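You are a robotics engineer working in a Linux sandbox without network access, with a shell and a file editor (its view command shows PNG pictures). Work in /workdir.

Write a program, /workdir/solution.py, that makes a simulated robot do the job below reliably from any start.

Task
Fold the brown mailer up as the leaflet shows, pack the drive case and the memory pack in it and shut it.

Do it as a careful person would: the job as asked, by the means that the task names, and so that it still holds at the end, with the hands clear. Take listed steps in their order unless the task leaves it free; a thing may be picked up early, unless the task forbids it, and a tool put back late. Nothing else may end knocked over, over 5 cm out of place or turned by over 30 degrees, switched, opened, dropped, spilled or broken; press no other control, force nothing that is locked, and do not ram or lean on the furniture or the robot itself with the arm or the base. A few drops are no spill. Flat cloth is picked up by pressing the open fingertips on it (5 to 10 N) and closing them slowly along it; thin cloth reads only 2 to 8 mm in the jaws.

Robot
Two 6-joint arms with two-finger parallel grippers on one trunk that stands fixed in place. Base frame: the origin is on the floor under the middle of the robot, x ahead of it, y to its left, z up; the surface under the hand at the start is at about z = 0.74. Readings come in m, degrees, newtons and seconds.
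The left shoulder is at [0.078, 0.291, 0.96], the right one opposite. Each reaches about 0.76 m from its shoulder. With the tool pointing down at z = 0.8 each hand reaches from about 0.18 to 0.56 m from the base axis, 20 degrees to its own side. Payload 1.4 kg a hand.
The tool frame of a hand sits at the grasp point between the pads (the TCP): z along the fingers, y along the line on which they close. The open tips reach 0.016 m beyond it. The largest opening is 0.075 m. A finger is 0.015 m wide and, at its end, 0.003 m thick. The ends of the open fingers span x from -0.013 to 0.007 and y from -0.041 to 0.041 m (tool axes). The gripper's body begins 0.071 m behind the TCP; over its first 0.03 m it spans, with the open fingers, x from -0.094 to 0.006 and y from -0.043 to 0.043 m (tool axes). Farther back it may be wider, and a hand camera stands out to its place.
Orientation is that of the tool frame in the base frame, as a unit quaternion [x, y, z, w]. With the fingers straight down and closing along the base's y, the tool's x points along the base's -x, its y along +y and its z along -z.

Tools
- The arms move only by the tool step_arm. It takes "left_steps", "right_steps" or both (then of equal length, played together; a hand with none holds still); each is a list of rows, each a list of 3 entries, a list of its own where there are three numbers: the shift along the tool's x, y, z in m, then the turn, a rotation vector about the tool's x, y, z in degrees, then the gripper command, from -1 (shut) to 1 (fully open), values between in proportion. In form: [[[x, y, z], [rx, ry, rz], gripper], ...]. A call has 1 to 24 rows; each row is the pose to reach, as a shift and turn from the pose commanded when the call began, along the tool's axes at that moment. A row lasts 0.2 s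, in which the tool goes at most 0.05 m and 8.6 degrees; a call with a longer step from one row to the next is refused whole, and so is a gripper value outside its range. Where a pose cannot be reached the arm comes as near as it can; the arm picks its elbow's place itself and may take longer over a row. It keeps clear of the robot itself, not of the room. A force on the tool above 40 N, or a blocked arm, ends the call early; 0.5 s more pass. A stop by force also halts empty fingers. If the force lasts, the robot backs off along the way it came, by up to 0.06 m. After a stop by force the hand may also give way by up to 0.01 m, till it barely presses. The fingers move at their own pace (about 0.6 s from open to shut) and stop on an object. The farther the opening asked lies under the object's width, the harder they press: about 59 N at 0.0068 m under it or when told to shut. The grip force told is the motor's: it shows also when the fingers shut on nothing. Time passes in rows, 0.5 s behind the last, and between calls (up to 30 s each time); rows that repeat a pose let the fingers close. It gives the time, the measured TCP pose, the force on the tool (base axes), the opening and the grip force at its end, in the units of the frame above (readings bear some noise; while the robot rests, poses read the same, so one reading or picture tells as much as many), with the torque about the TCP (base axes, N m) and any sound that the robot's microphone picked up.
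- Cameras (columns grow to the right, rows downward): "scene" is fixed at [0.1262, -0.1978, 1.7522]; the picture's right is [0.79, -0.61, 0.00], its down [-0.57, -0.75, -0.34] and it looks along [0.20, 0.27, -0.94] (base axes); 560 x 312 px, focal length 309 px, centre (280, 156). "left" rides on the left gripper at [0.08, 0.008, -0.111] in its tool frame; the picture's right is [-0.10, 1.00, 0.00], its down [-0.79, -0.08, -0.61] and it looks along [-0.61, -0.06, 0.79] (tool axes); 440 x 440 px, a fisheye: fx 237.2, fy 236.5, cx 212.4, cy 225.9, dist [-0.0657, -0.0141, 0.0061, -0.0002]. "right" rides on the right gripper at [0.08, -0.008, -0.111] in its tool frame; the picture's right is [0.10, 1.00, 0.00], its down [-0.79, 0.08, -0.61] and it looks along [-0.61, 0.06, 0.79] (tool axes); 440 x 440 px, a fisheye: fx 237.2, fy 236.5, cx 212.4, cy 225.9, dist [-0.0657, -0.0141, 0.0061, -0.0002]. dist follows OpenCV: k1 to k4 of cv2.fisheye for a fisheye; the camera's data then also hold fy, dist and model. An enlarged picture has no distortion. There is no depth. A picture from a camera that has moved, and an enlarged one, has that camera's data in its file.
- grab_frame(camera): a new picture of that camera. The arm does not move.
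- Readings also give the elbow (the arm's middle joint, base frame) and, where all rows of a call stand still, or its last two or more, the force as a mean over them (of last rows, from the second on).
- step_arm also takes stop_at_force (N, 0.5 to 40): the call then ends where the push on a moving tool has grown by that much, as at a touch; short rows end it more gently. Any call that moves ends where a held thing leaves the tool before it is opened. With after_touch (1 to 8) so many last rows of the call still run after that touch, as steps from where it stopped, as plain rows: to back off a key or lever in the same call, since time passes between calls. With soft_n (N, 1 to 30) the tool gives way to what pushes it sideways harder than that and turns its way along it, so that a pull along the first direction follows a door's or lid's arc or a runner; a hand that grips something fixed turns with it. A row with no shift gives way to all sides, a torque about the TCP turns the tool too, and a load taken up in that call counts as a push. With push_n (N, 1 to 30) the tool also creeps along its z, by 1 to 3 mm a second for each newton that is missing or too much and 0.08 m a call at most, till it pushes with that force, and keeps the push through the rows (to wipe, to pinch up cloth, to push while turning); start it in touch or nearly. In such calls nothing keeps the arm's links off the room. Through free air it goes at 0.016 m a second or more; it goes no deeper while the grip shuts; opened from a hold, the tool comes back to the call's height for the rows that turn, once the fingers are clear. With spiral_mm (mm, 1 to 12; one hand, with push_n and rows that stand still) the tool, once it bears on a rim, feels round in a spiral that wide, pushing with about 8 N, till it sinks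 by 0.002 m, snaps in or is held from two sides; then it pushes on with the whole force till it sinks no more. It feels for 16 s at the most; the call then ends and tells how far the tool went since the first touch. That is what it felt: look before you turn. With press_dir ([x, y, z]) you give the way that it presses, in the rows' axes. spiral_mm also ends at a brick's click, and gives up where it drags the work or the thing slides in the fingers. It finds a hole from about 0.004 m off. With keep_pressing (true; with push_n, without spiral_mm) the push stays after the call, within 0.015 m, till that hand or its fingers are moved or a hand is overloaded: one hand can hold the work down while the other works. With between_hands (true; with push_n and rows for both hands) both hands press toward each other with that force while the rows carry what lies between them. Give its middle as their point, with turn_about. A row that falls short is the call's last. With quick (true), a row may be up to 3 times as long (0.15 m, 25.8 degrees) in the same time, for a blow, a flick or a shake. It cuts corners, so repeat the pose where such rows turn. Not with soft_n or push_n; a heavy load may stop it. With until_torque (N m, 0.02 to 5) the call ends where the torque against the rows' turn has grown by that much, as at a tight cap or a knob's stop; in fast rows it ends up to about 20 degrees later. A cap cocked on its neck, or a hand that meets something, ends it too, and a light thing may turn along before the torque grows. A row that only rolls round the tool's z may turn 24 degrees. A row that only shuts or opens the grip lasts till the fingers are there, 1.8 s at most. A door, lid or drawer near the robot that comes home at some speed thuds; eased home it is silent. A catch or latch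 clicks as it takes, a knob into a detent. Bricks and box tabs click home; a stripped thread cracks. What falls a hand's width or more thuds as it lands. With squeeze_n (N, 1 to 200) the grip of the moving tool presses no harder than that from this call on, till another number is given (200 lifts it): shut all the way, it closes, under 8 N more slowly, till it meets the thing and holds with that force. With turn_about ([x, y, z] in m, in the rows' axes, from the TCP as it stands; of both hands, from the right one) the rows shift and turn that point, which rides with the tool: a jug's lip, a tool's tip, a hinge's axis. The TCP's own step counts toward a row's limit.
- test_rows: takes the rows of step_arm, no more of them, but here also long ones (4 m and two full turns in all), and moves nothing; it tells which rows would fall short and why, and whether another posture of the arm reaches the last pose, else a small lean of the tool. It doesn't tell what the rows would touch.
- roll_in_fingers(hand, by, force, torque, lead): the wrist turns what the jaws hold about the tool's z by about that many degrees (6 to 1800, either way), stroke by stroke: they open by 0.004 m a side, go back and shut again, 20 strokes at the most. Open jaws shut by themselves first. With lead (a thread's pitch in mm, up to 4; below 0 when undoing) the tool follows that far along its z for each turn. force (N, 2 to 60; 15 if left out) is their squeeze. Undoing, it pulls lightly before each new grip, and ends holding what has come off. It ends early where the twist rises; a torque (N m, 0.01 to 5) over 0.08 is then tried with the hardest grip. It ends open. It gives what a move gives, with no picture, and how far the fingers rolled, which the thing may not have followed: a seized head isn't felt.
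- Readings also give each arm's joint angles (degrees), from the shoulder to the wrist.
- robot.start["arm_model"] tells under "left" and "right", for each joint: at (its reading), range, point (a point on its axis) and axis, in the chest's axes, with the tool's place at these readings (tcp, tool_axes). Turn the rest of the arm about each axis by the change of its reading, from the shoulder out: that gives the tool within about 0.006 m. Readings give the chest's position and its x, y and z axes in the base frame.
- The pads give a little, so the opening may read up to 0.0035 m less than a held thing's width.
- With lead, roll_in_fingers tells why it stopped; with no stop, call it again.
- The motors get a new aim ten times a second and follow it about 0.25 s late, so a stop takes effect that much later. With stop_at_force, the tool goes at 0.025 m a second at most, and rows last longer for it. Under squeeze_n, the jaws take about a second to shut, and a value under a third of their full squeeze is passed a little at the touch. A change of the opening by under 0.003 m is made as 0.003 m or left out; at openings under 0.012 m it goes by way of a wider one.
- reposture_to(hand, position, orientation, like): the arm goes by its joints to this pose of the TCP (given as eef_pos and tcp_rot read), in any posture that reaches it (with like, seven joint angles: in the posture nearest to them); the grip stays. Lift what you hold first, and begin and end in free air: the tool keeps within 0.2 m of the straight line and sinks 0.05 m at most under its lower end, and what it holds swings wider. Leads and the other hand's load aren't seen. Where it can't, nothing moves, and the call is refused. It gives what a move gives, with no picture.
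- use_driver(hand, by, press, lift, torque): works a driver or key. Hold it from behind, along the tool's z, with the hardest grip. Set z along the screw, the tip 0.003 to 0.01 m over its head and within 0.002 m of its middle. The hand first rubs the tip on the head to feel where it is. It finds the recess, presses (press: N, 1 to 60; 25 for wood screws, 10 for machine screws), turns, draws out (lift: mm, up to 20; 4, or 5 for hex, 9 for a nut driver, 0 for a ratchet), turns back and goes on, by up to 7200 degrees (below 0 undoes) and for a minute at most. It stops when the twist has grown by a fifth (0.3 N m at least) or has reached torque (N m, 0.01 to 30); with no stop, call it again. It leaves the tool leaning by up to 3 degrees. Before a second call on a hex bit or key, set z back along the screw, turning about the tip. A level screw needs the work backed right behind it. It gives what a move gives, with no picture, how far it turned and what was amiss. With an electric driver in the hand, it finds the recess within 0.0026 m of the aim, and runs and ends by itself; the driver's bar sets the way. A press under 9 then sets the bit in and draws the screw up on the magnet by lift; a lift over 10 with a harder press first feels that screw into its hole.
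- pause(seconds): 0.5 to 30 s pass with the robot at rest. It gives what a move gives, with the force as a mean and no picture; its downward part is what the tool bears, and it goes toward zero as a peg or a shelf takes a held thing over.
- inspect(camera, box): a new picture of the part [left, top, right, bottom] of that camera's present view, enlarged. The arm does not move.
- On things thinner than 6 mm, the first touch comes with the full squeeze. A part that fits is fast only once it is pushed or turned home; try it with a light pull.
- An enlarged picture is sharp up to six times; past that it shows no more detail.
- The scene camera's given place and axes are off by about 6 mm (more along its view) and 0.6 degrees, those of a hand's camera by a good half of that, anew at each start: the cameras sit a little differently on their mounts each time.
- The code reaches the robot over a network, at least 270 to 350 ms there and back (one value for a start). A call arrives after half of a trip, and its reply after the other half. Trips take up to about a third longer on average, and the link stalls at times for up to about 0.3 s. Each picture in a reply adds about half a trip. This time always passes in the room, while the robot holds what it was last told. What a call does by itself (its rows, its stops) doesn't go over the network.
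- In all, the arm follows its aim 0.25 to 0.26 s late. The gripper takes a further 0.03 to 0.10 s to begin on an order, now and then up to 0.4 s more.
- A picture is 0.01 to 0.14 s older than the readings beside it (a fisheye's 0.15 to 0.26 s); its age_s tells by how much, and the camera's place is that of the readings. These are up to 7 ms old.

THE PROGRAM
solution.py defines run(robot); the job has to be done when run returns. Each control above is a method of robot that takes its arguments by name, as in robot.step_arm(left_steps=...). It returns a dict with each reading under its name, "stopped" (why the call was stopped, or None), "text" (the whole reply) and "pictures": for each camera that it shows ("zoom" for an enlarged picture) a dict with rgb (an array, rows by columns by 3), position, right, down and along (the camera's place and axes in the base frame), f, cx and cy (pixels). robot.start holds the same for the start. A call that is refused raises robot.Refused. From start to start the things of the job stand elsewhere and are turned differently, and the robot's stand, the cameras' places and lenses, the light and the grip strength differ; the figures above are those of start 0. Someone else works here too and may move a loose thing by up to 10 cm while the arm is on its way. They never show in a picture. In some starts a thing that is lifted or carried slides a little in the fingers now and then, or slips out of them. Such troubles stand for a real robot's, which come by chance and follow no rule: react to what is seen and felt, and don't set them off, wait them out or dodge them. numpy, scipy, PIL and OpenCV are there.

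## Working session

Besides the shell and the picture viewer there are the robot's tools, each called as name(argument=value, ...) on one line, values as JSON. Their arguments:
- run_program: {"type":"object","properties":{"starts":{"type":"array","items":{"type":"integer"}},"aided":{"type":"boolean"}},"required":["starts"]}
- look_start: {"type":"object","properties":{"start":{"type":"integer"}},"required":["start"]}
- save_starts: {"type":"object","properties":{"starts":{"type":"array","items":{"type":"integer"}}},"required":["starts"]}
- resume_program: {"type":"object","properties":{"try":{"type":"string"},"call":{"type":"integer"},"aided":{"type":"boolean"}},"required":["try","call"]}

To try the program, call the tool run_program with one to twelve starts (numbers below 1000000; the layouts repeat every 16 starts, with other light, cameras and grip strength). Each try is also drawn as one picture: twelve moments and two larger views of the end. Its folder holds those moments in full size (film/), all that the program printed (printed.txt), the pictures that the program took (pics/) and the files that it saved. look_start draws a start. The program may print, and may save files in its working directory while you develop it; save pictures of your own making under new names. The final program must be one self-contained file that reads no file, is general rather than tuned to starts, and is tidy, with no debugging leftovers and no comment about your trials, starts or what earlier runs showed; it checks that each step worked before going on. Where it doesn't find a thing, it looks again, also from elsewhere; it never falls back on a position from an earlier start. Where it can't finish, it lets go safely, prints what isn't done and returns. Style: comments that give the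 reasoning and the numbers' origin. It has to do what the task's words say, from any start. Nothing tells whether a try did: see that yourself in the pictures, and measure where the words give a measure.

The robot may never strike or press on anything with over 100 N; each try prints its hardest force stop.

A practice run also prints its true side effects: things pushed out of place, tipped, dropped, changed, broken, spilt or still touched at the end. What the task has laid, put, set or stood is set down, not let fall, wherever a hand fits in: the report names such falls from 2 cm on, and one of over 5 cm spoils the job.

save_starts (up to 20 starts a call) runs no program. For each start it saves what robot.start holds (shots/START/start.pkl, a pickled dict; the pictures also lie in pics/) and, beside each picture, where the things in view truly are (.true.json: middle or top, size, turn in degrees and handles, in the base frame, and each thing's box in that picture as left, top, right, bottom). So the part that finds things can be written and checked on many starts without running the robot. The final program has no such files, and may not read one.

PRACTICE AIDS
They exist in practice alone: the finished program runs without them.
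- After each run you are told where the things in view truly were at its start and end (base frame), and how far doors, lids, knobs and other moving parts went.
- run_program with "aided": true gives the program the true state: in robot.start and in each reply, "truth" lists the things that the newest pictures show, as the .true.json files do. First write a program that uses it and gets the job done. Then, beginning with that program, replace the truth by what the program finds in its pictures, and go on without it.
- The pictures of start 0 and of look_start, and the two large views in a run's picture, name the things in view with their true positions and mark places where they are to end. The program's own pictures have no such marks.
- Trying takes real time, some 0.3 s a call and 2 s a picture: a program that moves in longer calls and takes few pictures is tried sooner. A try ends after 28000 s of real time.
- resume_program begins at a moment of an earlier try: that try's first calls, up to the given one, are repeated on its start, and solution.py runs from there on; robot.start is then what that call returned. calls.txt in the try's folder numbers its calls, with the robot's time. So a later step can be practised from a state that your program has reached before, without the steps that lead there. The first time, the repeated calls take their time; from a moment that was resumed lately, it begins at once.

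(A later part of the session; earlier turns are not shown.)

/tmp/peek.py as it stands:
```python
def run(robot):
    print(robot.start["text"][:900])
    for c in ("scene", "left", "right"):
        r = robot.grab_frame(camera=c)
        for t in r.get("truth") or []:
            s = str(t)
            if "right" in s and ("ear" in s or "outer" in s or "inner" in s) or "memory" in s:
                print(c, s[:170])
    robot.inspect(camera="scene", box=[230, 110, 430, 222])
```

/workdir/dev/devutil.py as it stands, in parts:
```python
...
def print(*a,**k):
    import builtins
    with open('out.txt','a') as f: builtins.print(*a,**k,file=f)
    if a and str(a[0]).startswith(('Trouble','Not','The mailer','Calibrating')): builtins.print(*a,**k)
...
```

```bash
cd /workdir; cat dev/packed.py; python3 dev/packed.py 118 /tmp/p118.png; cat dev/src/77_pack.py
```

```text
#!/usr/bin/env python3
"""packed.py RUN out.png: for each try the first enlarged view after packing, and the last one."""
import sys,glob,os
from PIL import Image, ImageDraw
run=sys.argv[1]
ds=sorted(glob.glob(f'/workdir/runs/{run}_start*'),key=lambda d:int(d.split('start')[-1]))
T=[]
for d in ds:
    fs=sorted(glob.glob(d+'/pics/*.png'),key=lambda f:int(os.path.basename(f).split('_')[0]))
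    kinds=[os.path.basename(f).split('_')[1][:-4] for f in fs]
    # last lone hand picture (not part of zoom,left,right)
    lone=[i for i,k in enumerate(kinds) if k!='zoom' and not (k=='left' and kinds[i-1]=='zoom') and not (k=='right' and kinds[i-1]=='left' and kinds[i-2]=='zoom')]
    z=[i for i,k in enumerate(kinds) if k=='zoom']
    a=[i for i in z if i>lone[-1]]
    a=a[0] if a else z[-1]
    ims=[Image.open(fs[i]).convert('RGB').crop((130,50,430,300)) for i in (a,z[-1])]
    t=Image.new('RGB',(600,250)); t.paste(ims[0],(0,0)); t.paste(ims[1],(300,0))
    t=t.resize((480,200),Image.LANCZOS)
    dr=ImageDraw.Draw(t); dr.rectangle([0,0,60,11],fill=(0,0,0)); dr.text((2,0),d.split('start')[-1],fill=(255,255,0))
    T.append(t)
M=Image.new('RGB',(484*3,204*((len(T)+2)//3)))
for i,t in enumerate(T): M.paste(t,(484*(i%3),204*(i//3)))
M.save(sys.argv[2])
# ------------------------------------------------------------------ the things to pack

class Packing(Work):
    """Finds the two items, moves them out of the way of the folding, and lays them in the mailer."""

    def under_other(self, item):
        """The cells of the table that the other item is known to lie on."""
        other, plan = self.items[item is self.items[0]], self.table.plan
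        if other.place is None:
            return np.zeros(plan.shape, bool)
        return plan.cover([other.outline], on_table(*other.place))

    def search(self, item):
        """Find the item anywhere in reach; unless the scene camera shows it plainly, the hands look round."""
        rig, table = self.rig, self.table
        allowed = (table.inside > 0) & (table.leaflet > 10) & (table.plan.xy[..., 0] < 650)
        allowed &= ~table.plan.cover(BLANK[:1], self.box.frame) & ~self.under_other(item)
        finds = []
        for side, y in ((0, 0), (1, 300), (-1, 300), (1, 60), (-1, 60)):
            if side:
                self.go(side, hand((340, side * y, 920), -15 * side), OPEN)
            finds.append(item.find(rig.look(self.arm[side]) if side else rig.overview(), table.plan, allowed))
            print('search', item.name, finds[-1][0], round(finds[-1][1], 2))  # dbg
            place, score = max(finds, key=lambda find: find[1])
            if side:
                self.stand_by(side)
            if score > 0.65:
                break
        require(score > 0.55, f"the {item.name} was not found")
        item.place = place

    def grasp(self, item, place, leans):
        """The best way to take the item when it lies at `place`: (side, hand in the item's frame)."""
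        things, options = self.things(item), []
        trees = cKDTree(things), cKDTree(things[things[:, 2] > TABLE + 8])      # flat card may be touched
        side = 1 if place[1] > 0 else -1
        arm = self.arm[side]
        for lean in leans:
            for turn in (0, 180):
                grasp = pose(R=rot(Z, turn)) @ hand(Z, 0, lean)
                T = on_table(*place) @ grasp
                room, to_tall = (tree.query(hand_points(T, item.size[1] + 16))[0].min() for tree in trees)
                lifts = (arm.angles_for(shifted(T, z * Z), arm.home) for z in (0, 30, 60))
                # Near the arm's own foot the robot keeps 16 mm farther off its stand.
                if to_tall > 6 and all(miss < 0.3 and gap_to_stand(arm.chain(q)[0]) > 24 for q, miss in lifts):
                    options.append((min(room, 20) - abs(wrap(place[2] + turn + 15 * side)) / 10, side, grasp))
            if options:
                return max(options, key=lambda option: option[0])[1:]

    def pick(self, item, leans):
        """Take the item across its middle, after a last look from right above it."""
        rig = self.rig
        for _ in range(6):
            found = self.grasp(item, item.place, leans)
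            require(found, f"no hand gets at the {item.name}")
            side, grasp = found
            arm, was = self.arm[side], item.place
            self.go(side, shifted(on_table(*was) @ grasp, 55 * Z), OPEN)
            view = rig.look(arm)
            place, score = item.find(view, Plan(was[:2], (170, 170), 2.0))
            dump_item(self, item, view, 'over')  # dbg
            print('over', item.name, place, round(score, 2), item_error(self, item, place))  # dbg
            if score < 0.55:
                self.stand_by(side)
                self.search(item)
                continue
            item.place = np.r_[place[:2], was[2] + wrap(place[2] - was[2], 180)]
            if np.abs(item.place - was).max() < 10:
                break
        T = on_table(*item.place) @ grasp
        near, low = shifted(T, 25 * Z), shifted(T, 8 * Z)
        rig.move({arm: stroke(arm.goal, near, 12) + stroke(near, low, 7)})
        rig.settle(arm)
        rig.move({arm: stroke(low, T, 4)})
        for _ in range(4):      # a light grip shuts slowly
            before = arm.opening
            rig.move({arm: [(T, NO_LOAD, SHUT)] * 5}, squeeze_n=item.squeeze)
            if before - arm.opening < 0.5:
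                break
        note(self, arm, f'{item.name} {arm.opening}')  # dbg
        rig.carrying, item.in_hand = (side, item, T), apply(inv(T), item.points())
        self.holds(side, item)
        rig.move({arm: stroke(T, shifted(T, 18 * Z), 9)})
        return side, grasp

    def holds(self, side, item):
        require(abs(self.arm[side].opening - item.size[1]) < 4, f"the {item.name} is not in the fingers")

    def way_with(self, side, item, T):
        """The way to T through free air with the item in hand."""
        self.holds(side, item)
        return free_way(self.rig, self.arm[side], T, self.things(item), item.in_hand, 12)

    def lay_on_table(self, side, item, T):
        self.rig.move({self.arm[side]: self.way_with(side, item, shifted(T, 15 * Z))})
        self.set_down(side, item, T)
        self.stand_by(side)

    def back_off(self):
        """An item that is still in the fingers goes back to where it was taken from."""
        if self.rig.carrying:
            side, item, T = self.rig.carrying
            item.in_hand = np.r_[item.in_hand, item.in_hand + 15 * Z]       # it may have slid down in them
            with suppress(Failed):
                self.lay_on_table(side, item, T)
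        super().back_off()

    def set_down(self, side, item, T, clear=42):
        """Lower the item till it bears on what is under it, let go and rise clear of it."""
        rig, arm = self.rig, self.arm[side]
        self.holds(side, item)
        rig.move({arm: stroke(arm.goal, T, 5) + [(T, -1.5 * Z)] * 2})
        note(self, arm, 'down')  # dbg
        rig.carrying, loose = None, grip_for(item.size[1] + 7)
        rig.move({arm: [(T, NO_LOAD, loose)] * 4 + stroke(T, shifted(T, clear * Z), 8)})

    def shift(self, item, taken):
        """Put the item on the nearest free spot of the table outside the cells `taken`."""
        table, plan, taken = self.table, self.table.plan, taken | self.under_other(item)
        room = np.minimum(np.minimum(plan.distance(taken), table.leaflet - 30) - item.size[0] / 2, table.inside - 24)
        cost = np.linalg.norm(plan.xy - item.place[:2], axis=2) + 25 * np.maximum(15 - room, 0)
        cost[plan.xy[..., 1] * item.place[1] < 0] = np.inf
        spots = plan.xy[::3, ::3].reshape(-1, 2)[cost[::3, ::3].argsort(None)[:40]]
        places = (np.r_[xy, -turn * np.sign(xy[1])] for xy in spots for turn in (10, 70))
        place = next((p for p in places if all(self.grasp(item, p, [lean]) for lean in (5, item.lean))), None)
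        require(place is not None, f"there is no room to put the {item.name} aside")
        print('shift', item.name, item.place, place)  # dbg
        side, grasp = self.pick(item, (item.lean, 15, 30, 0))
        if grasp[0, 0] > 0:     # taken the other way round
            place[2] += 180
        self.lay_on_table(side, item, on_table(*place) @ grasp)
        item.place = place

    def clear_away(self, frames):
        """Move the items off where the blank, on its way through `frames`, and low hands will come."""
        plan = self.table.plan
        taken = plan.cover([rectangle(180, 330, -260, -100), rectangle(-60, 45, 200, 290)], frames[-1])
        taken |= plan.cover([rectangle(-90, 80, -225, 225), rectangle(-40, 55, -290, 290)], on_table(*BENCH))
        for F in frames:
            taken |= plan.cover(BLANK, F)
        for item in reversed(self.items):       # the case first: where it shines, it may pass for the pack
            self.search(item)
        for item in self.items:
            if (self.table.at(plan.distance(taken), item.points()).min() < 12
                    or not self.grasp(item, item.place, [item.lean])):
                self.shift(item, taken)

    def in_box(self, item, side, *spot, turn=0.0):
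        """The hand that has the item at a spot of the mailer; it leans away from the lid."""
        R = rot(-Y, item.roll) @ rot(Z, turn - item.turn * side)
        return self.box.frame @ pose(spot, R) @ hand(Z, 0, item.lean)

    def lies_inside(self, item, side, level=THICK):
        """Look into the mailer from above, and note where in it the item lies, if it does."""
        box = self.box
        self.go(side, box.hand(side, (-30, -35, 100), -90, 15, -90), OPEN)
        self.look()
        plan, view = Plan(box.place[:2], (130, 160), 2.0), self.rig.look(self.arm[side])
        # Only turns count at which it fits between front and back wall; so the pack cannot pass for the case.
        turns = [box.place[2] + a for a in range(0, 180, 3) if np.abs(polar(1, a)) @ item.size[:2] < 103]
        place, score = item.find(view, plan, plan.cover([rectangle(-45, 45, -70, 70)], box.frame), level, turns)
        dump_item(self, item, view, 'inside'); in_box(self)  # dbg
        print('inside', place_of(inv(box.frame) @ on_table(*place)), round(score, 2), item_error(self, item, place))  # dbg
        if score > 0.42:        # walls and fingers hide a part of it
            item.place, item.packed = None, place_of(inv(box.frame) @ on_table(*place))
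        self.stand_by(side)
        return item.packed is not None

    def fell_inside(self, item, level=THICK):
        """After a failure the item may be in the mailer all the same; if not, it is sought on the table."""
        if self.again and not self.lies_inside(item, 1 if self.again % 2 else -1, level):
            self.search(item)
        return item.packed is not None

    def put(self, item, u, v, z):
        """Carry the item to the mailer's side, over the wall and down to (u, v, z) in it."""
        rig = self.rig
        if not self.grasp(item, item.place, [item.lean]):       # it was moved, or has slipped, close to something
            self.shift(item, self.table.plan.cover([rectangle(-90, 80, -190, 190)], self.box.frame))
        side, _ = self.pick(item, [item.lean])
        arm = self.arm[side]

        def through(path, *legs):
            for *spot, speed in legs:
                path += stroke(path[-1], self.in_box(item, side, *spot), speed)
            rig.move({arm: path})

        through(self.way_with(side, item, self.in_box(item, side, -20, 200 * side, 18)),
                (-20, 195 * side, 95, 24), (u - 10, 0.6 * v, 95, 24))
        self.holds(side, item)
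        self.look()
        for legs in (((u - 5, 0.6 * v, 95, 12), (u, 0.6 * v, 74, 10)), ((u, 0.6 * v, 40, 10),), ((u, v, z, 6),)):
            through([arm.goal], *legs)
            rig.settle(arm)
        note(self, arm, 'over')  # dbg
        return side

    def pack_memory(self):
        """The memory pack goes crosswise to the end of the mailer that is nearer to it."""
        rig, box, item = self.rig, self.box, self.items[0]
        if self.fell_inside(item):
            return
        end = 1 if item.place[1] > 0 else -1
        side = self.put(item, 3, 28 * end, 28)
        self.set_down(side, item, self.in_box(item, side, 3, 28 * end, THICK))

        # The open fingers have no room nearer to the wall, so they shut and push the pack on to 53 mm.
        # They are turned by the 6 degrees that their taper would otherwise turn the pack.
        def finger(v, z):
            return box.hand(end, (3, v, z), 6, 35, 6)

        arm, high = self.arm[side], finger(-7, 45)
        rig.move({arm: stroke(arm.goal, high, 12) + [(high, NO_LOAD, SHUT)] * 8})
        require(arm.opening < 5, "the fingers did not shut")
        rig.move({arm: stroke(high, finger(-7, 10), 8) + stroke(finger(-7, 10), finger(27, 10), 5)})
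        rig.settle(arm)
        rig.move({arm: [finger(15, 10)] + stroke(finger(15, 10), shifted(finger(15, 90), self.way(1, -20 * X)), 20)})
        require(self.lies_inside(item, side), "the memory pack is not seen in the mailer")

    def pack_drive(self):
        """The drive case goes down lengthwise along the other end wall, clear of the pack.

        On the floor it is slid up to the pack, which leaves a wing 6 mm of room at either end.
        If the pack has not got to its end, the case is laid on top of it.
        """
        rig, (pack, item) = self.rig, self.items
        end = -1 if pack.packed[1] > 0 else 1
        beside = abs(pack.packed[1]) - np.abs(polar(0.5, pack.packed[2])) @ pack.size[1::-1] > 18
        floor = THICK if beside else THICK + pack.size[2]
        if self.fell_inside(item, floor):
            return
        v, level = 22 * end if beside else np.clip(pack.packed[1], -26, 26), floor + item.size[1] / 2 * item.roll * DEG
        side = self.put(item, 11, 30 * end if beside else v, 28 if beside else 36)
        arm = self.arm[side]
        if beside:
            rig.move({arm: [self.in_box(item, side, 11, 33 * end, z) for z in (28, *steps(28, level + 2, 5))]})
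            note(self, arm, 'low')  # dbg
            if arm.tip()[2] > TABLE + level + 9:
                rig.move({arm: stroke(arm.goal, self.in_box(item, side, 1, 18 * end, 110), 12)})
                raise Failed("the drive case does not go down beside the pack")
        self.set_down(side, item, self.in_box(item, side, 11, v, level), 24)
        rig.move({arm: stroke(arm.goal, arm.goal @ pose(-70 * Z), 20)})
        require(self.lies_inside(item, side, floor), "the drive case is not seen in the mailer")
```

View /tmp/p118.png

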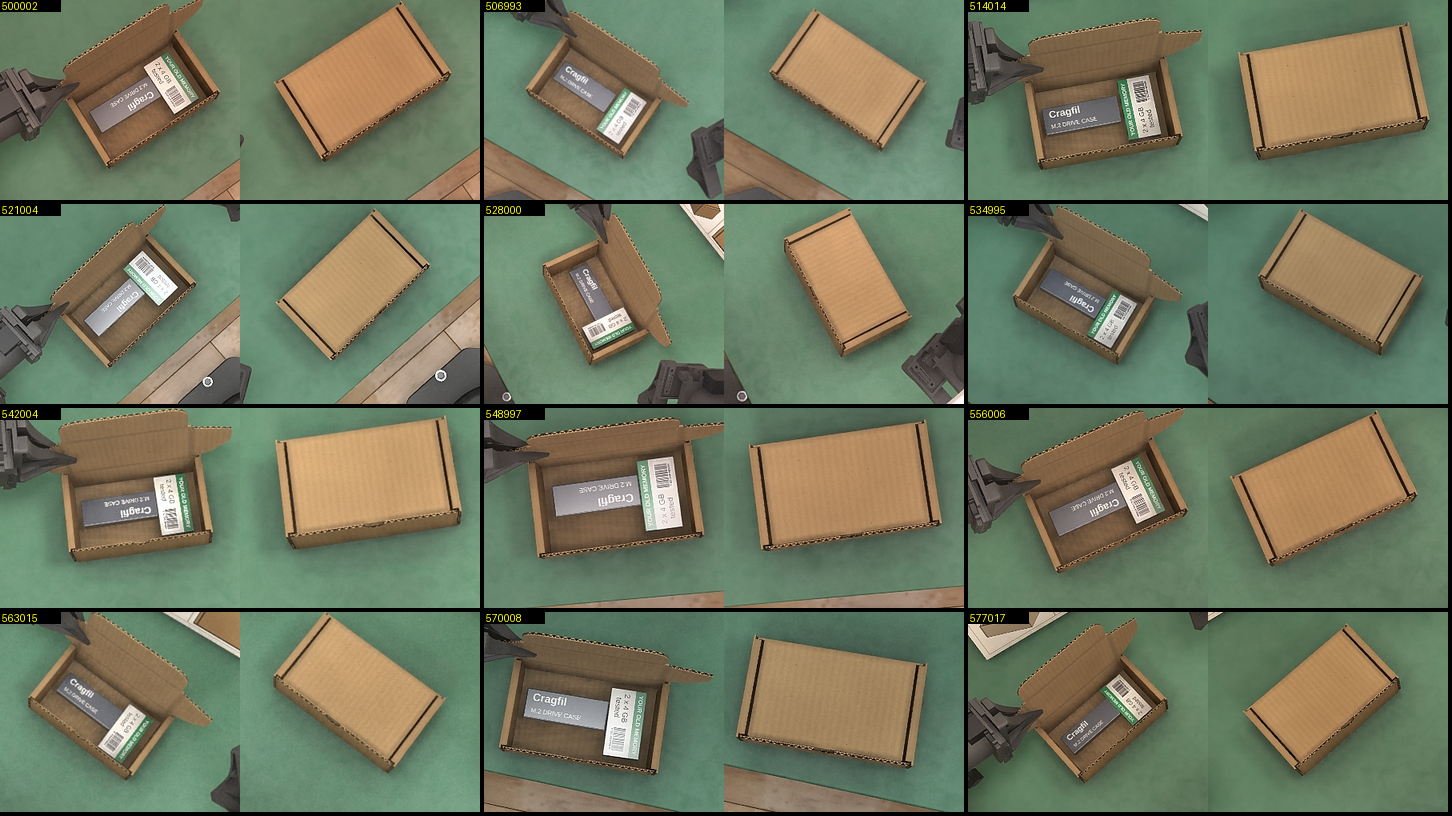

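```bash
cd /workdir && cat dev/src/50_rig.py | sed -n 1,200p; head -c 600 runs/118_start500002/calls.txt; echo; awk 'NR>=340 && NR<=440' runs/118_start500002/calls.txt | cut -c1-150
```

```text
# ------------------------------------------------------------------ moving

DOWN = np.diag([-1.0, 1.0, -1.0])       # fingers straight down, camera toward the robot
NO_LOAD = np.zeros(3)
OPEN, SHUT = 1.0, -1.0


def grip_for(opening):
    return opening / 37.5 - 1


def hand(tip, heading, lean=0.0, toward=0.0):
    """Tool pose with the fingertips at `tip`.

    The camera looks toward `heading` (degrees about z); the fingers point down, and by `lean`
    degrees toward the direction `toward`.
    """
    R = rot(rot(Z, toward) @ -Y, lean) @ rot(Z, heading) @ DOWN
    return pose(np.asarray(tip, float) - TIP * R[:, 2], R)


def stroke(A, B, speed, turn=6.0):
    """Poses on the straight way from A to B, `speed` mm or `turn` degrees from row to row."""
    mm, deg = apart(A, B)
    n = max(1, int(np.ceil(max(mm / speed, deg / turn))))
    return [blend(A, B, (i + 1) / n) for i in range(n)]


def step_row(shift, grip):
    """A row of step_arm, from a pose in the frame of the tool as it was last commanded."""
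    return [(shift[:3, 3] / 1000).tolist(), (rotvec(shift[:3, :3]) / DEG).tolist(), grip]


class Rig:
    """Both arms, moved by true poses, and the cameras."""

    def __init__(self, robot):
        self.robot = robot
        self.left, self.right = self.arms = [Arm(n, robot.start) for n in ("left", "right")]
        self.clicks = 0
        self.carrying = None        # side, item and the hand's pose where it took that item
        self.scene = View(robot.start["pictures"]["scene"])
        self.scene_fix = None       # sets that camera's stated pose right, once it has seen the blank
        self.take(robot.start)

    def send(self, commands, **options):
        """Play motor commands, {arm: [(angles, grip), ...]}; the shorter list waits at its end."""
        todo, length = dict(commands), max(map(len, commands.values()))
        done = 0
        while done < length:
            rows, origins, counts = self.rows(todo, done, length)
            try:
                self.take(self.robot.step_arm(**options, **{
                    arm.name + "_steps": [step_row(inv(origins[arm]) @ T, grip) for T, _, grip in part]
                    for arm, part in rows.items()}))
            except self.robot.Refused as refusal:
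                self.halted()
                raise Failed(refusal) from refusal
            for arm, part in rows.items():
                arm.sent = arm.ideal_angles(*part[-1][:2])[0]
            why = self.reply["stopped"] or ""
            if not why and "out of reach" not in self.reply["text"]:
                done = counts[-1]
                continue
            why = why or re.search(".*out of reach.*", self.reply["text"])[0]
            print("stopped:", why)  # dbg
            for arm in self.arms:       # a stop makes the measured poses the commanded ones
                todo.setdefault(arm, [(arm.sent, arm.grip)])
                arm.sent = arm.q.copy()
            if "left the tool" not in why or self.carrying:
                self.halted()
                raise Failed(why)
            # Card that only brushed both open fingers counts as a held thing: just go on.
            done = ([done] + counts)[int(re.search(r"row (\d+)", why)[1]) - 1]

    def halted(self):
        for arm in self.arms:
            arm.sent, arm.aim, arm.goal = arm.q.copy(), arm.q.copy(), arm.true_pose()
            arm.load, arm.adrift = NO_LOAD, True

    def pause(self, seconds):
        self.take(self.robot.pause(seconds=seconds))
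        if self.reply["stopped"]:
            print("stopped:", self.reply["stopped"])  # dbg
            self.halted()

    @staticmethod
    def rows(commands, first, length):
        """Up to 24 rows within the limits of 50 mm and 8.6 degrees, from command `first` on.

        Also returns the poses they begin from and, for each row, how many commands it completes.
        """
        origins = {arm: arm.chain(arm.sent)[0] for arm in commands}
        rows, counts, last = {arm: [] for arm in commands}, [], dict(origins)
        for i in range(first, min(length, first + 24)):
            now = {arm: c[min(i, len(c) - 1)] for arm, c in commands.items()}
            ends = {arm: arm.chain(q)[0] for arm, (q, _) in now.items()}
            n = max(len(stroke(last[arm], ends[arm], 48, 8.3)) for arm in now)
            for arm, (q, grip) in now.items():
                rows[arm] += [(blend(last[arm], ends[arm], (k + 1) / n), q, float(grip)) for k in range(n)]
            counts, last = counts + [i] * (n - 1) + [i + 1], ends
        return {arm: part[:24] for arm, part in rows.items()}, origins, counts[:24]

    def take(self, reply):
        self.reply = reply
        heard = re.search(r"heard: .*", reply["text"])
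        if heard:
            print(heard[0])  # dbg
            self.clicks += heard[0].count("click")
        for arm in self.arms:
            arm.read(reply)

    def move(self, paths, **options):
        """Take each arm through its waypoints: poses, or (pose, load) or (pose, load, grip)."""
        commands, before = {}, {arm: dict(vars(arm)) for arm in paths}
        for arm, path in paths.items():
            commands[arm] = []
            for point in path:
                T, load, arm.grip = (*point, arm.grip)[:3] if isinstance(point, tuple) \
                    else (point, NO_LOAD, arm.grip)
                q, miss = arm.command_for(T, load)
                if miss > 5:
                    for other, state in before.items():
                        vars(other).update(state)
                    raise Failed(f"the {arm.name} hand does not reach {T[:3, 3].round()}")
                commands[arm].append((np.clip(q, arm.low, arm.high), arm.grip))
        self.send(commands, **options)

    def settle(self, arm):
        """In free air: nudge the joints that stuck short of their aim."""
        for _ in range(3):
            off = np.linalg.norm(arm.tip_error())
            arm.adrift |= off > 12
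            require(off < 12, f"something is in the {arm.name} hand's way")     # friction explains 7 mm
            if off < 0.8:
                return
            short = arm.aim - arm.q
            way = np.where(np.abs(short) > 0.05 * DEG, np.sign(short), 0)
            q = np.where(way == 0, arm.sent, np.where(
                way == arm.way, arm.sent + short, arm.aim + 0.8 * arm.FRICTION * way))
            arm.way = np.where(way == 0, arm.way, way)
            arm.aim = arm.angles_for(arm.goal, arm.aim)[0]
            self.send({arm: [(q, arm.grip)]})

    def find_command(self, arm):
        """In free air: rows count from the commanded pose, which no reading gives.

        It lies midway between where the joints come to rest from one side and from the other.
        """
        centre, rests = arm.sent, []
        for way in (-1, 1):
            arm.way = way * np.array([1, 1, -1, 1, 1, 1])
            self.send({arm: [(q, arm.grip) for q in (centre - k * DEG * arm.way for k in (2.5, 2.5, 1.5, 0.7, 0))]})
            rests.append(arm.q)
        print('adrift', arm.name, (np.mean(rests, 0) - arm.sent) / DEG, (rests[0] - rests[1]) / DEG / 2)  # dbg
        arm.sent, arm.aim, arm.goal, arm.adrift = np.mean(rests, 0), arm.q.copy(), arm.true_pose(), False

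    def look(self, arm):
        """A picture from a hand's camera, with the calibrated pose of that camera."""
        reply = self.robot.grab_frame(camera=arm.name)
        saw(reply)  # dbg
        view = View(reply["pictures"][arm.name])
        view.arm, view.q = arm, arm.ideal_angles(view.camera @ inv(arm.mount), arm.q)[0]
        view.way = np.tanh((arm.sent - view.q) / 0.002)
        T = arm.loaded_pose() if arm.load.any() else arm.true_pose(view.q, view.way)
        view.camera = T @ arm.camera_seat()
        for each in self.arms:
            hide_arm(view, each, T if each is arm else each.true_pose())
        return view

    def overview(self, P=None):
        """A picture from the scene camera, enlarged to what surrounds the points P."""
        if P is None:
            reply = self.robot.grab_frame(camera="scene")
        else:
            uv, size = self.scene.project(P), self.scene.light.shape[::-1]
            low, high = np.clip(uv.min(0) - 22, 0, np.subtract(size, 60)), np.clip(uv.max(0) + 22, 60, size)
            reply = self.robot.inspect(camera="scene", box=[int(c) for c in (*low, *high)])
        saw(reply)  # dbg
        view = View(reply["pictures"]["scene" if P is None else "zoom"])
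        if self.scene_fix is not None:
            view.camera = self.scene_fix @ view.camera
        for arm in self.arms:
            hide_arm(view, arm, arm.true_pose())
        return view


1 2.9 s step_arm
2 3.2 s grab_frame
3 7.2 s step_arm
4 7.5 s grab_frame
5 10.4 s step_arm
6 10.8 s grab_frame
7 15.0 s step_arm
8 15.3 s grab_frame
9 17.3 s step_arm
10 17.6 s grab_frame
11 20.6 s step_arm
12 20.9 s grab_frame
13 24.9 s step_arm
14 25.3 s grab_frame
15 27.5 s step_arm
16 27.8 s grab_frame
17 31.8 s step_arm
18 34.5 s step_arm
19 34.8 s grab_frame
20 37.8 s step_arm
21 38.1 s grab_frame
22 42.5 s step_arm
23 42.8 s grab_frame
24 44.9 s step_arm
25 45.3 s grab_frame
26 48.3 s step_arm
27 48.6 s grab_frame
28 52.8 s step_arm
29 53.1 s grab_frame
30 55.3 s step_arm
31 55.6 s grab_
340 668.8 s step_arm
341 669.8 s step_arm
342 672.8 s step_arm
343 676.6 s pause
344 678.6 s step_arm
345 681.6 s step_arm
346 685.7 s step_arm
347 688.8 s step_arm
348 689.0 s inspect
349 689.5 s grab_frame
350 690.0 s grab_frame
351 693.3 s step_arm
352 693.6 s grab_frame
353 695.9 s step_arm
354 696.9 s step_arm
355 697.9 s step_arm
356 698.9 s step_arm
357 700.2 s step_arm
358 704.4 s step_arm
359 706.2 s step_arm
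360 707.4 s step_arm
361 712.7 s step_arm
362 713.0 s inspect
363 713.5 s grab_frame
364 713.9 s grab_frame
365 716.1 s step_arm
366 717.1 s step_arm
367 718.1 s step_arm
368 719.1 s step_arm
369 720.9 s step_arm
370 721.9 s step_arm
371 723.0 s step_arm
372 724.0 s step_arm
373 725.6 s step_arm
374 726.6 s step_arm
375 727.6 s step_arm
376 728.6 s step_arm
377 731.0 s step_arm
378 733.9 s step_arm
379 740.3 s step_arm
380 743.6 s step_arm
381 744.6 s step_arm
382 745.7 s step_arm
383 746.8 s step_arm
384 748.8 s step_arm
385 754.0 s step_arm
386 754.2 s inspect
387 754.7 s grab_frame
388 755.2 s grab_frame
389 755.8 s grab_frame
390 760.9 s step_arm
391 763.6 s step_arm
392 763.9 s grab_frame
393 766.2 s step_arm
394 767.2 s step_arm
395 768.2 s step_arm
396 769.2 s step_arm
397 770.4 s step_arm
398 774.8 s step_arm
399 776.7 s step_arm
400 777.9 s step_arm
401 783.3 s step_arm
402 783.6 s inspect
403 784.1 s grab_frame
404 784.6 s grab_frame
405 786.7 s step_arm
406 787.7 s step_arm
407 788.7 s step_arm
408 794.6 s step_arm
409 796.4 s step_arm
410 799.2 s step_arm
411 801.9 s step_arm
412 803.7 s step_arm
413 805.5 s step_arm
414 807.6 s step_arm
415 809.4 s step_arm
416 811.2 s step_arm
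417 813.0 s step_arm
418 814.6 s step_arm
419 816.2 s step_arm
420 821.0 s step_arm
421 821.3 s inspect
422 821.8 s grab_frame
423 822.2 s grab_frame
424 822.8 s grab_frame
425 827.8 s step_arm
426 828.1 s grab_frame
427 830.9 s step_arm
428 831.2 s grab_frame
429 834.1 s step_arm
430 836.5 s step_arm
431 836.8 s grab_frame
432 839.8 s step_arm
433 842.6 s step_arm
434 842.9 s grab_frame
435 846.0 s step_arm
436 848.8 s step_arm
437 849.0 s grab_frame
438 851.4 s step_arm
439 852.4 s step_arm
440 853.5 s step_arm
```

```bash
cd /workdir && cat dev/mont.py | head -20; python3 - <<'E'
import glob,os
L=[l.split() for l in open('/workdir/runs/118_start500002/calls.txt')]
P=[l for l in L if l[3] in('grab_frame','inspect')]
fs=sorted(glob.glob('/workdir/runs/118_start500002/pics/*.png'),key=lambda f:int(os.path.basename(f).split('_')[0]))
print(len(P),len(fs))
print([ (p[0],os.path.basename(f)) for p,f in zip(P,fs[-len(P):]) if 385<int(p[0])<470])
E
```

```text
#!/usr/bin/env python3
"""montage: mont.py out.png cols scale file..."""
import sys, os
from PIL import Image, ImageDraw
def mont(out, cols, scale, fs):
    ims=[Image.open(f).convert('RGB') for f in fs]
    ims=[i.resize((int(i.width*scale),int(i.height*scale)),Image.LANCZOS) for i in ims]
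    rows=[ims[i:i+cols] for i in range(0,len(ims),cols)]
    W=max(sum(i.width for i in r) for r in rows); H=sum(max(i.height for i in r) for r in rows)
    M=Image.new('RGB',(W,H)); y=0; k=0
    d=ImageDraw.Draw(M)
    for r in rows:
        x=0
        for i in r:
            M.paste(i,(x,y)); d.rectangle([x,y,x+6*len(os.path.basename(fs[k]))-18,y+11],fill=(0,0,0)); d.text((x+2,y),os.path.basename(fs[k])[:-4],fill=(255,255,0)); x+=i.width; k+=1
        y+=max(i.height for i in r)
    M.save(out)
if __name__=='__main__':
    mont(sys.argv[1],int(sys.argv[2]),float(sys.argv[3]),sys.argv[4:])
167 170
[('386', '433_zoom.png'), ('387', '434_left.png'), ('388', '435_right.png'), ('389', '436_right.png'), ('392', '439_left.png'), ('402', '450_zoom.png'), ('403', '451_left.png'), ('404', '452_right.png'), ('421', '469_zoom.png'), ('422', '470_left.png'), ('423', '471_right.png'), ('424', '472_left.png'), ('426', '475_scene.png'), ('428', '477_left.png'), ('431', '480_right.png'), ('434', '483_left.png'), ('437', '486_left.png'), ('447', '496_zoom.png'), ('448', '497_left.png'), ('449', '498_right.png'), ('467', '517_zoom.png'), ('468', '518_left.png'), ('469', '519_right.png')]
```

```bash
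cd /workdir/runs/118_start500002/pics && python3 /workdir/dev/mont.py /tmp/m.png 4 0.75 439_left.png 450_zoom.png 451_left.png 452_right.png 469_zoom.png 470_left.png 475_scene.png 477_left.png 483_left.png 486_left.png 496_zoom.png 497_left.png
```

```text
(no output)
```

View /tmp/m.png

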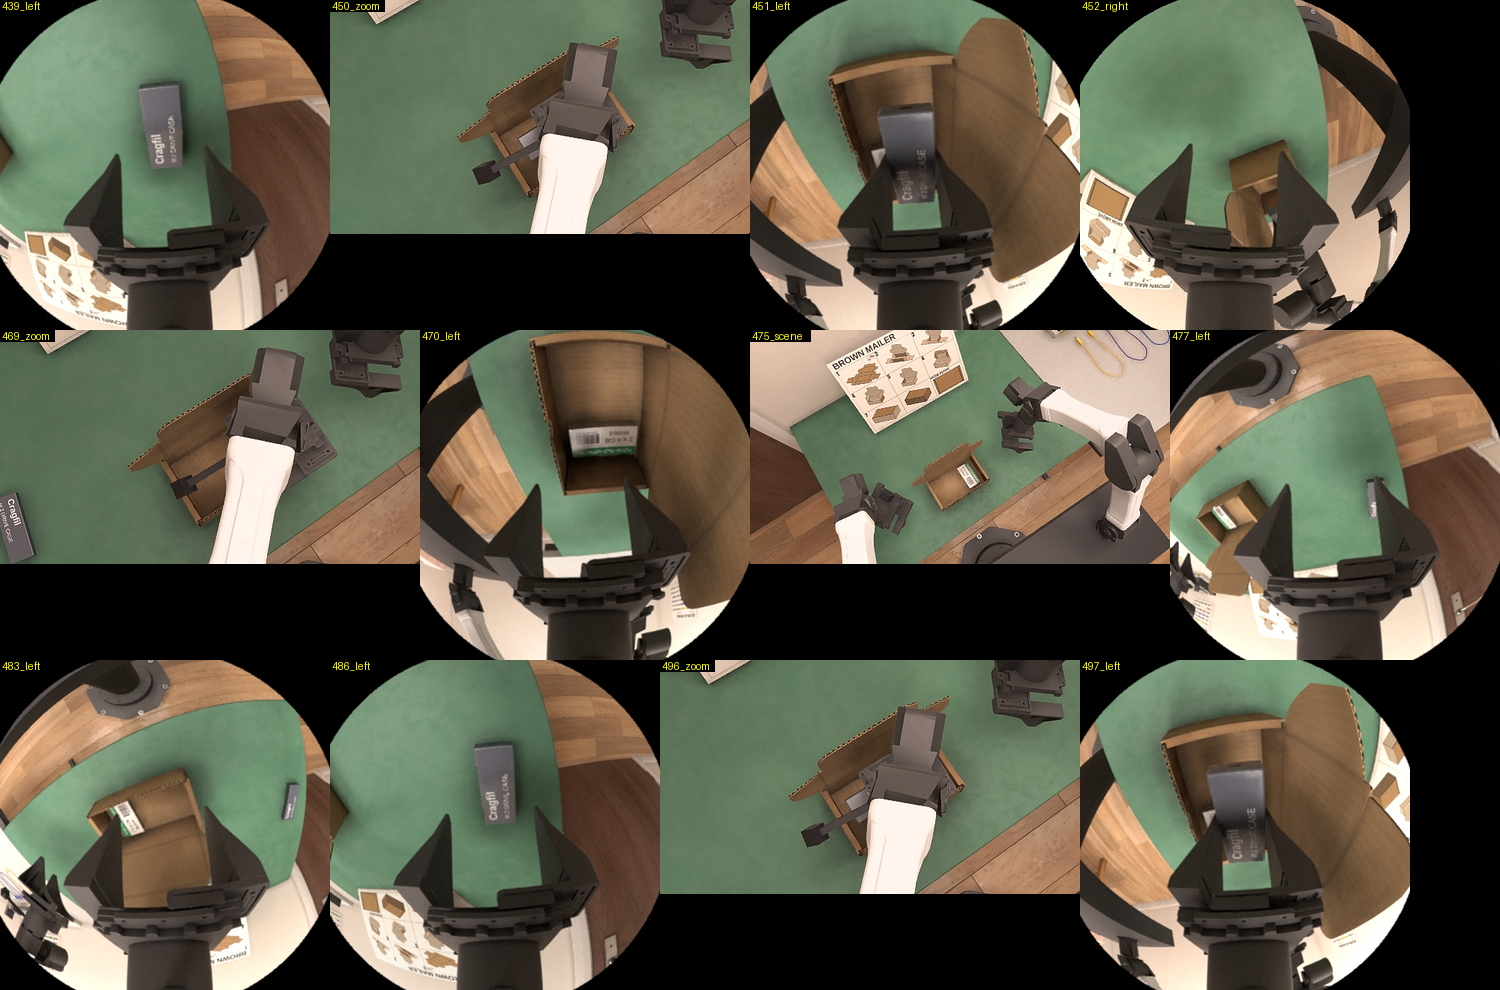

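```bash
cd /workdir && cat dev/peek.py && cp dev/peek.py solution.py; cat dev/src/20_arm.py
```

```text
def run(robot):
    s = robot.start
    for k in ("left_eef_pos", "left_ft_force", "left_joint angles", "left_opening", "right_eef_pos", "right_ft_force"):
        print(k, s.get(k))
    for c in ("left", "right"):
        robot.grab_frame(camera=c)
# ------------------------------------------------------------------ the arms

DEG = np.pi / 180
JOINTS = [0, 1, 3, 4, 5, 6]      # the third of the seven listed joints does not exist


class Arm:
    """One arm: the kinematics that its readings follow, and where it truly is.

    The readings come from the motors. The true hand differs from them by what `error` holds:
    the place of the arm's foot (6), the joints' zeros (6), the camera's seat on the hand (6),
    the joints' sag per N m of weight (6) and their play (6). It is fitted anew at each start.
    """
    FOOT, ZERO, SEAT, SAG, PLAY = (slice(6 * i, 6 * i + 6) for i in range(5))
    # Usual values and spreads of the errors; the seat's are those given for the hand cameras.
    USUAL = np.r_[0, 0, 0, 0, -.7 * DEG, np.zeros(13), np.array([0, .06, .05, .4, .4, 0]) * DEG,
                  np.array([.16, .05, .01, .11, .09, .08]) * DEG]
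    SPREAD = np.r_[[12] * 3, np.array([.2, .5, .2, .8, .8, .8, 2.5, 2.5, 2.5]) * DEG,
                   [3.5] * 3, [.3 * DEG] * 3, np.array([.001, .02, .03, .1, .15, .001]) * DEG,
                   [.025 * DEG] * 6]
    # A moving joint trails its command by its friction over its stiffness.
    FRICTION = np.array([.24, .76, .56, .40, .44, .44]) * DEG
    STIFFNESS = np.array([80, 80, 80, 10, 10, 10])                   # N m / rad

    def __init__(self, name, start):
        self.name, self.side = name, 1 if name == "left" else -1
        model, chest = start["arm_model"][name], np.array(start["chest position"])
        self.home = np.radians(model["at"])[JOINTS]
        self.low, self.high = np.radians(model["range"])[JOINTS].T
        self.low[2] = 28 * DEG              # the elbow is straight at 14 degrees
        self.points = (np.array(model["point"])[JOINTS] + chest) * 1000
        self.axes = unit(np.array(model["axis"])[JOINTS])
        self.tool = pose((model["tcp"] + chest) * 1000,
                         Rotation.from_matrix(np.array(model["tool_axes"]).T).as_matrix())
        self.mount = inv(self.tool) @ stated_pose(start["pictures"][name])
        self.error = self.USUAL.copy()
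        self.q = self.home.copy()           # motor angles as last read
        self.aim = self.home.copy()         # motor angles wanted at the end of the last move
        self.sent = self.home.copy()        # motor angles commanded to get there
        self.way = np.zeros(6)              # the way each joint last went
        self.goal = self.tool.copy()        # true pose wanted at the end of the last move
        self.load = np.zeros(3)             # force (N) with which the hand is meant to press
        self.adrift = False                 # after a stop, `sent` is known only roughly
        self.grip, self.opening = 1.0, start[name + "_opening"] * 1000

    def chain(self, q):
        """Tool pose, joint points and joint axes of the ideal arm."""
        R, t, points, axes = np.eye(3), np.zeros(3), np.empty((6, 3)), np.empty((6, 3))
        for i in range(6):
            points[i], axes[i] = R @ self.points[i] + t, R @ self.axes[i]
            R = R @ spin(self.axes[i] * (q[i] - self.home[i]))
            t = points[i] - R @ self.points[i]
        return pose(t, R) @ self.tool, points, axes

    def jacobian(self, q):
        T, points, axes = self.chain(q)
        return T, np.vstack([cross(axes, T[:3, 3] - points).T, axes.T])

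    def weight_torques(self, q):
        """N m on each joint from point masses (kg) for upper arm, forearm, wrist and hand."""
        T, points, axes = self.chain(q)
        masses = (((points[1] + points[2]) / 2, 1.2, 2), ((points[2] + points[3]) / 2, 0.9, 3),
                  (points[4], 0.45, 4), (apply(T, (-40, 0, -110)), 0.9, 6))
        torque = np.zeros(6)
        for at, kg, n in masses:
            torque[:n] -= 9.81e-3 * kg * cross(axes[:n], at - points[:n])[:, 2]
        return torque

    def bend(self, q, way, error, torque=None):
        """How far the links are from the motors' angles."""
        torque = self.weight_torques(q) if torque is None else torque
        # Play is taken up behind the motion in the big joints, by the hand's weight in the wrist.
        slack = np.r_[-way[:3], np.tanh(torque[3:] / 0.05)]
        return error[self.ZERO] + error[self.SAG] * torque + error[self.PLAY] * slack

    @staticmethod
    def foot(error):
        middle = pose((400, 0, TABLE))      # turned about the work, so shifts and turns decouple
        return middle @ twist(error[Arm.FOOT]) @ inv(middle)

    def true_pose(self, q=None, way=None, error=None, torque=None):
        q, way = self.q if q is None else q, self.way if way is None else way
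        error = self.error if error is None else error
        return self.foot(error) @ self.chain(q + self.bend(q, way, error, torque))[0]

    def camera_seat(self, error=None):
        return self.mount @ twist((self.error if error is None else error)[self.SEAT])

    def ideal_angles(self, T, q):
        """Angles near q, up to 0.3 rad past the stops, that put the ideal arm at T, and the miss (about mm)."""
        weight = np.array([1, 1, 1, 200, 200, 200])
        for _ in range(40):
            now, J = self.jacobian(q)
            miss, J = gap(now, T) * weight, J * weight[:, None]
            step = np.linalg.solve(J.T @ J + 20 * np.eye(6), J.T @ miss)
            new = np.clip(q + step * min(1, 0.35 / (np.abs(step).max() + 1e-12)), self.low - 0.3, self.high + 0.3)
            done, q = np.abs(new - q).max() < 2e-5, new
            if done:
                break
        return q, np.linalg.norm(miss)

    def angles_for(self, T, q):
        """Motor angles near q that truly put the hand at T, and the miss."""
        ideal = inv(self.foot(self.error)) @ T
        links, miss = self.ideal_angles(ideal, q)
        if miss > 1:        # from a stretched posture the search may not get away
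            links, miss = min((links, miss), self.ideal_angles(ideal, self.home), key=lambda found: found[1])
        exact = links - self.bend(links, self.way, self.error)
        if miss < 1 and np.all((exact > self.low + DEG) & (exact < self.high - DEG)):
            return exact, miss
        return min((self.within_stops(T, np.clip(first, self.low + DEG, self.high - DEG)) for first in (exact, q)),
                   key=lambda found: found[1])

    def within_stops(self, T, q):
        """With a joint at its stop, the fingertips keep their place and the hand's attitude gives.

        A miss of 5 then stands for 8 degrees.
        """
        low, high, tip = self.low + DEG, self.high - DEG, pose(TIP * Z)
        weight = np.array([1, 1, 1, 35, 35, 35])
        for _ in range(25):
            now, J = self.true_pose(q) @ tip, self.jacobian(q)[1]
            J[:3] += cross(J[3:].T, TIP * now[:3, 2]).T
            miss, J = gap(now, T @ tip) * weight, J * weight[:, None]
            J *= np.where(J.T @ miss > 0, q < high, q > low)
            step = np.linalg.solve(J.T @ J + 200 * np.eye(6), J.T @ miss)
            q = np.clip(q + step * min(1, 0.35 / (np.abs(step).max() + 1e-12)), low, high)
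            if np.abs(step).max() < 2e-4:
                break
        return q, np.linalg.norm(miss)

    def read(self, reply):
        """Motor angles from the rounded joint and pose readings together."""
        q = np.radians(reply[self.name + "_joint angles"])[JOINTS]
        T = pose(np.array(reply[self.name + "_eef_pos"]) * 1000,
                 Rotation.from_quat(reply[self.name + "_tcp_rot"]).as_matrix())
        now, J = self.jacobian(q)
        weight = 1 / np.array([.15, .15, .15, 6e-4, 6e-4, 6e-4])
        J = J * weight[:, None]
        self.q = q + np.linalg.solve(J.T @ J + np.eye(6) / (.03 * DEG) ** 2,
                                     J.T @ (gap(now, T) * weight))
        self.opening = reply[self.name + "_opening"] * 1000
        self.force = np.array(reply[self.name + "_ft_force"])
        self.torque = np.array(reply[self.name + "_ft_torque"])

    def command_for(self, T, load):
        """Motor command that brings the hand to T next, pressing with `load` (N) at the tips.

        Each joint is led by its friction in the way it has to go, so that it does not trail.
        """
        q, miss = self.angles_for(T, self.aim)
        turn = q - self.aim
        way = np.where(np.abs(turn) > 0.04 * DEG, np.sign(turn), self.way)
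        q = q + self.error[self.PLAY] * np.r_[(way - self.way)[:3], 0, 0, 0]
        self.aim, self.way, self.goal, self.load = q, way, T, np.asarray(load, float)
        return q + 0.85 * self.FRICTION * way + self.give(q, self.load), miss

    def loaded_pose(self):
        """The true pose, with the sag from what the hand now presses on."""
        pushed = self.jacobian(self.q)[1].T @ np.r_[self.force / 1000, self.torque]
        return self.true_pose(torque=self.weight_torques(self.q) + pushed)

    def tip(self):
        return apply(self.true_pose(), (0, 0, TIP))

    def tip_error(self):
        return self.tip() - apply(self.goal, (0, 0, TIP))

    def give(self, q, load):
        """Turn of the soft joints under a force (N) at the fingertips, and a torque (N m) if given."""
        T, points, axes = self.chain(q)
        levers = np.c_[cross(axes, apply(T, (0, 0, TIP)) - points) / 1000, axes]
        return levers[:, :len(load)] @ load / self.STIFFNESS
```

resume_program(try="118_start500002", call=407)

```text
start 500002: the program ran to its end; ended at 790 s after 2 calls; force stops 0; side effects: drive case is still touched; picture: runs/119_start500002/film.png
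truly, at the start (base frame, m): brown mailer middle [0.499, -0.13, 0.741], turned 33.0 degrees; drive case middle [0.515, 0.312, 0.748], turned -113.0 degrees; brown mailer inside top [0.497, -0.127, 0.743], turned 33.0 degrees; memory pack middle [0.518, -0.355, 0.748], turned -94.0 degrees; brown mailer left wall top middle [0.367, -0.217, 0.741], turned to 0.0 degrees (shut 90.0, open 0.0); brown mailer tuck flap middle [0.363, 0.076, 0.741], turned to -0.0 degrees (shut 90.0, open 0.0); brown mailer left inner wall middle [0.34, -0.235, 0.741], turned to 0.0 degrees (shut 90.0, open 0.0); brown mailer left outer wall middle [0.396, -0.198, 0.741], turned to -0.0 degrees (shut 90.0, open 0.0); brown mailer left front ear middle [0.45, -0.262, 0.741], turned to -0.0 degrees (shut 90.0, open 0.0); brown mailer lid middle [0.407, 0.01, 0.741], turned to -0.0 degrees (shut 90.0, open 0.0); brown mailer left back ear middle [0.358, -0.123, 0.741], turned to 0.0 degrees (shut 90.0, open 0.0); brown mailer left lid wing middle [0.32, -0.048, 0.741], turned to 0.0 degrees (shut 90.0, open 0.0); brown mailer right lid wing middle [0.494, 0.068, 0.741], turned to 0.0 degrees (shut 90.0, open 0.0); brown mailer front wall middle [0.546, -0.2, 0.741], turned to 0.0 degrees (shut 90.0, open 0.0); brown mailer back wall middle [0.452, -0.059, 0.741], turned to -0.0 degrees (shut 90.0, open 0.0); brown mailer right back ear middle [0.548, 0.002, 0.741], turned to 0.0 degrees (shut 90.0, open 0.0)
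truly, at the end (base frame, m): brown mailer middle [0.434, 0.0, 0.741], turned -89.0 degrees; drive case middle [0.435, 0.019, 0.813], turned 91.0 degrees; memory pack middle [0.436, -0.047, 0.751], turned -179.0 degrees; brown mailer left wall top middle [0.433, 0.09, 0.802], turned to 93.7 degrees (shut 90.0, open 0.0); brown mailer lid middle [0.489, 0.0, 0.855], turned to 0.5 degrees (shut 90.0, open 0.0); brown mailer front wall middle [0.38, -0.001, 0.772], turned to 89.3 degrees (shut 90.0, open 0.0); brown mailer back wall middle [0.488, 0.0, 0.772], turned to 89.3 degrees (shut 90.0, open 0.0); brown mailer left inner wall middle [0.433, 0.086, 0.772], turned to 85.6 degrees (shut 90.0, open 0.0); brown mailer left outer wall middle [0.433, 0.093, 0.772], turned to 89.6 degrees (shut 90.0, open 0.0); brown mailer left lid wing middle [0.487, 0.105, 0.855], turned to 1.4 degrees (shut 90.0, open 0.0); brown mailer right wall top middle [0.435, -0.09, 0.802], turned to 91.2 degrees (shut 90.0, open 0.0); brown mailer right inner wall middle [0.435, -0.087, 0.772], turned to 88.1 degrees (shut 90.0, open 0.0); brown mailer right outer wall middle [0.435, -0.094, 0.772], turned to 89.5 degrees (shut 90.0, open 0.0); brown mailer tuck flap middle [0.489, 0.0, 0.934], turned to 0.1 degrees (shut 90.0, open 0.0); brown mailer right lid wing middle [0.49, -0.104, 0.855], turned to 0.0 degrees (shut 90.0, open 0.0); mailer leaflet middle [0.856, -0.046, 0.873], turned -90.0 degrees
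truly, parts that move: brown mailer left wall top turns from 90 (shut) to 0 (open) degrees: 0 at the start, 0 to 98 on the way, 93.7 at the end; brown mailer tuck flap turns from 90 (shut) to 0 (open) degrees: -0 at the start, -0 to 0.1 on the way, 0.1 at the end; brown mailer left inner wall turns from 90 (shut) to 0 (open) degrees: 0 at the start, 0 to 108.8 on the way, 85.6 at the end; brown mailer left outer wall turns from 90 (shut) to 0 (open) degrees: -0 at the start, -0.1 to 90.4 on the way, 89.6 at the end; brown mailer left front ear turns from 90 (shut) to 0 (open) degrees: -0 at the start, -19.8 to 139.7 on the way, 89.5 at the end; brown mailer lid turns from 90 (shut) to 0 (open) degrees: -0 at the start, -0 to 10.5 on the way, 0.5 at the end; brown mailer left back ear turns from 90 (shut) to 0 (open) degrees: 0 at the start, -23.8 to 143.1 on the way, 89.5 at the end; brown mailer left lid wing turns from 90 (shut) to 0 (open) degrees: 0 at the start, 0 to 2.3 on the way, 1.4 at the end
left_eef_pos [0.4281, 0.0123, 0.8319]
left_ft_force [-0.8, -0.4, -0.4]
left_joint angles [43.1, 39.3, 0.0, 87.1, 35.2, 93.9, -44.0]
left_opening 0.0377
right_eef_pos [0.4306, -0.2358, 0.8608]
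right_ft_force [-1.9, 1.0, -0.7]
```

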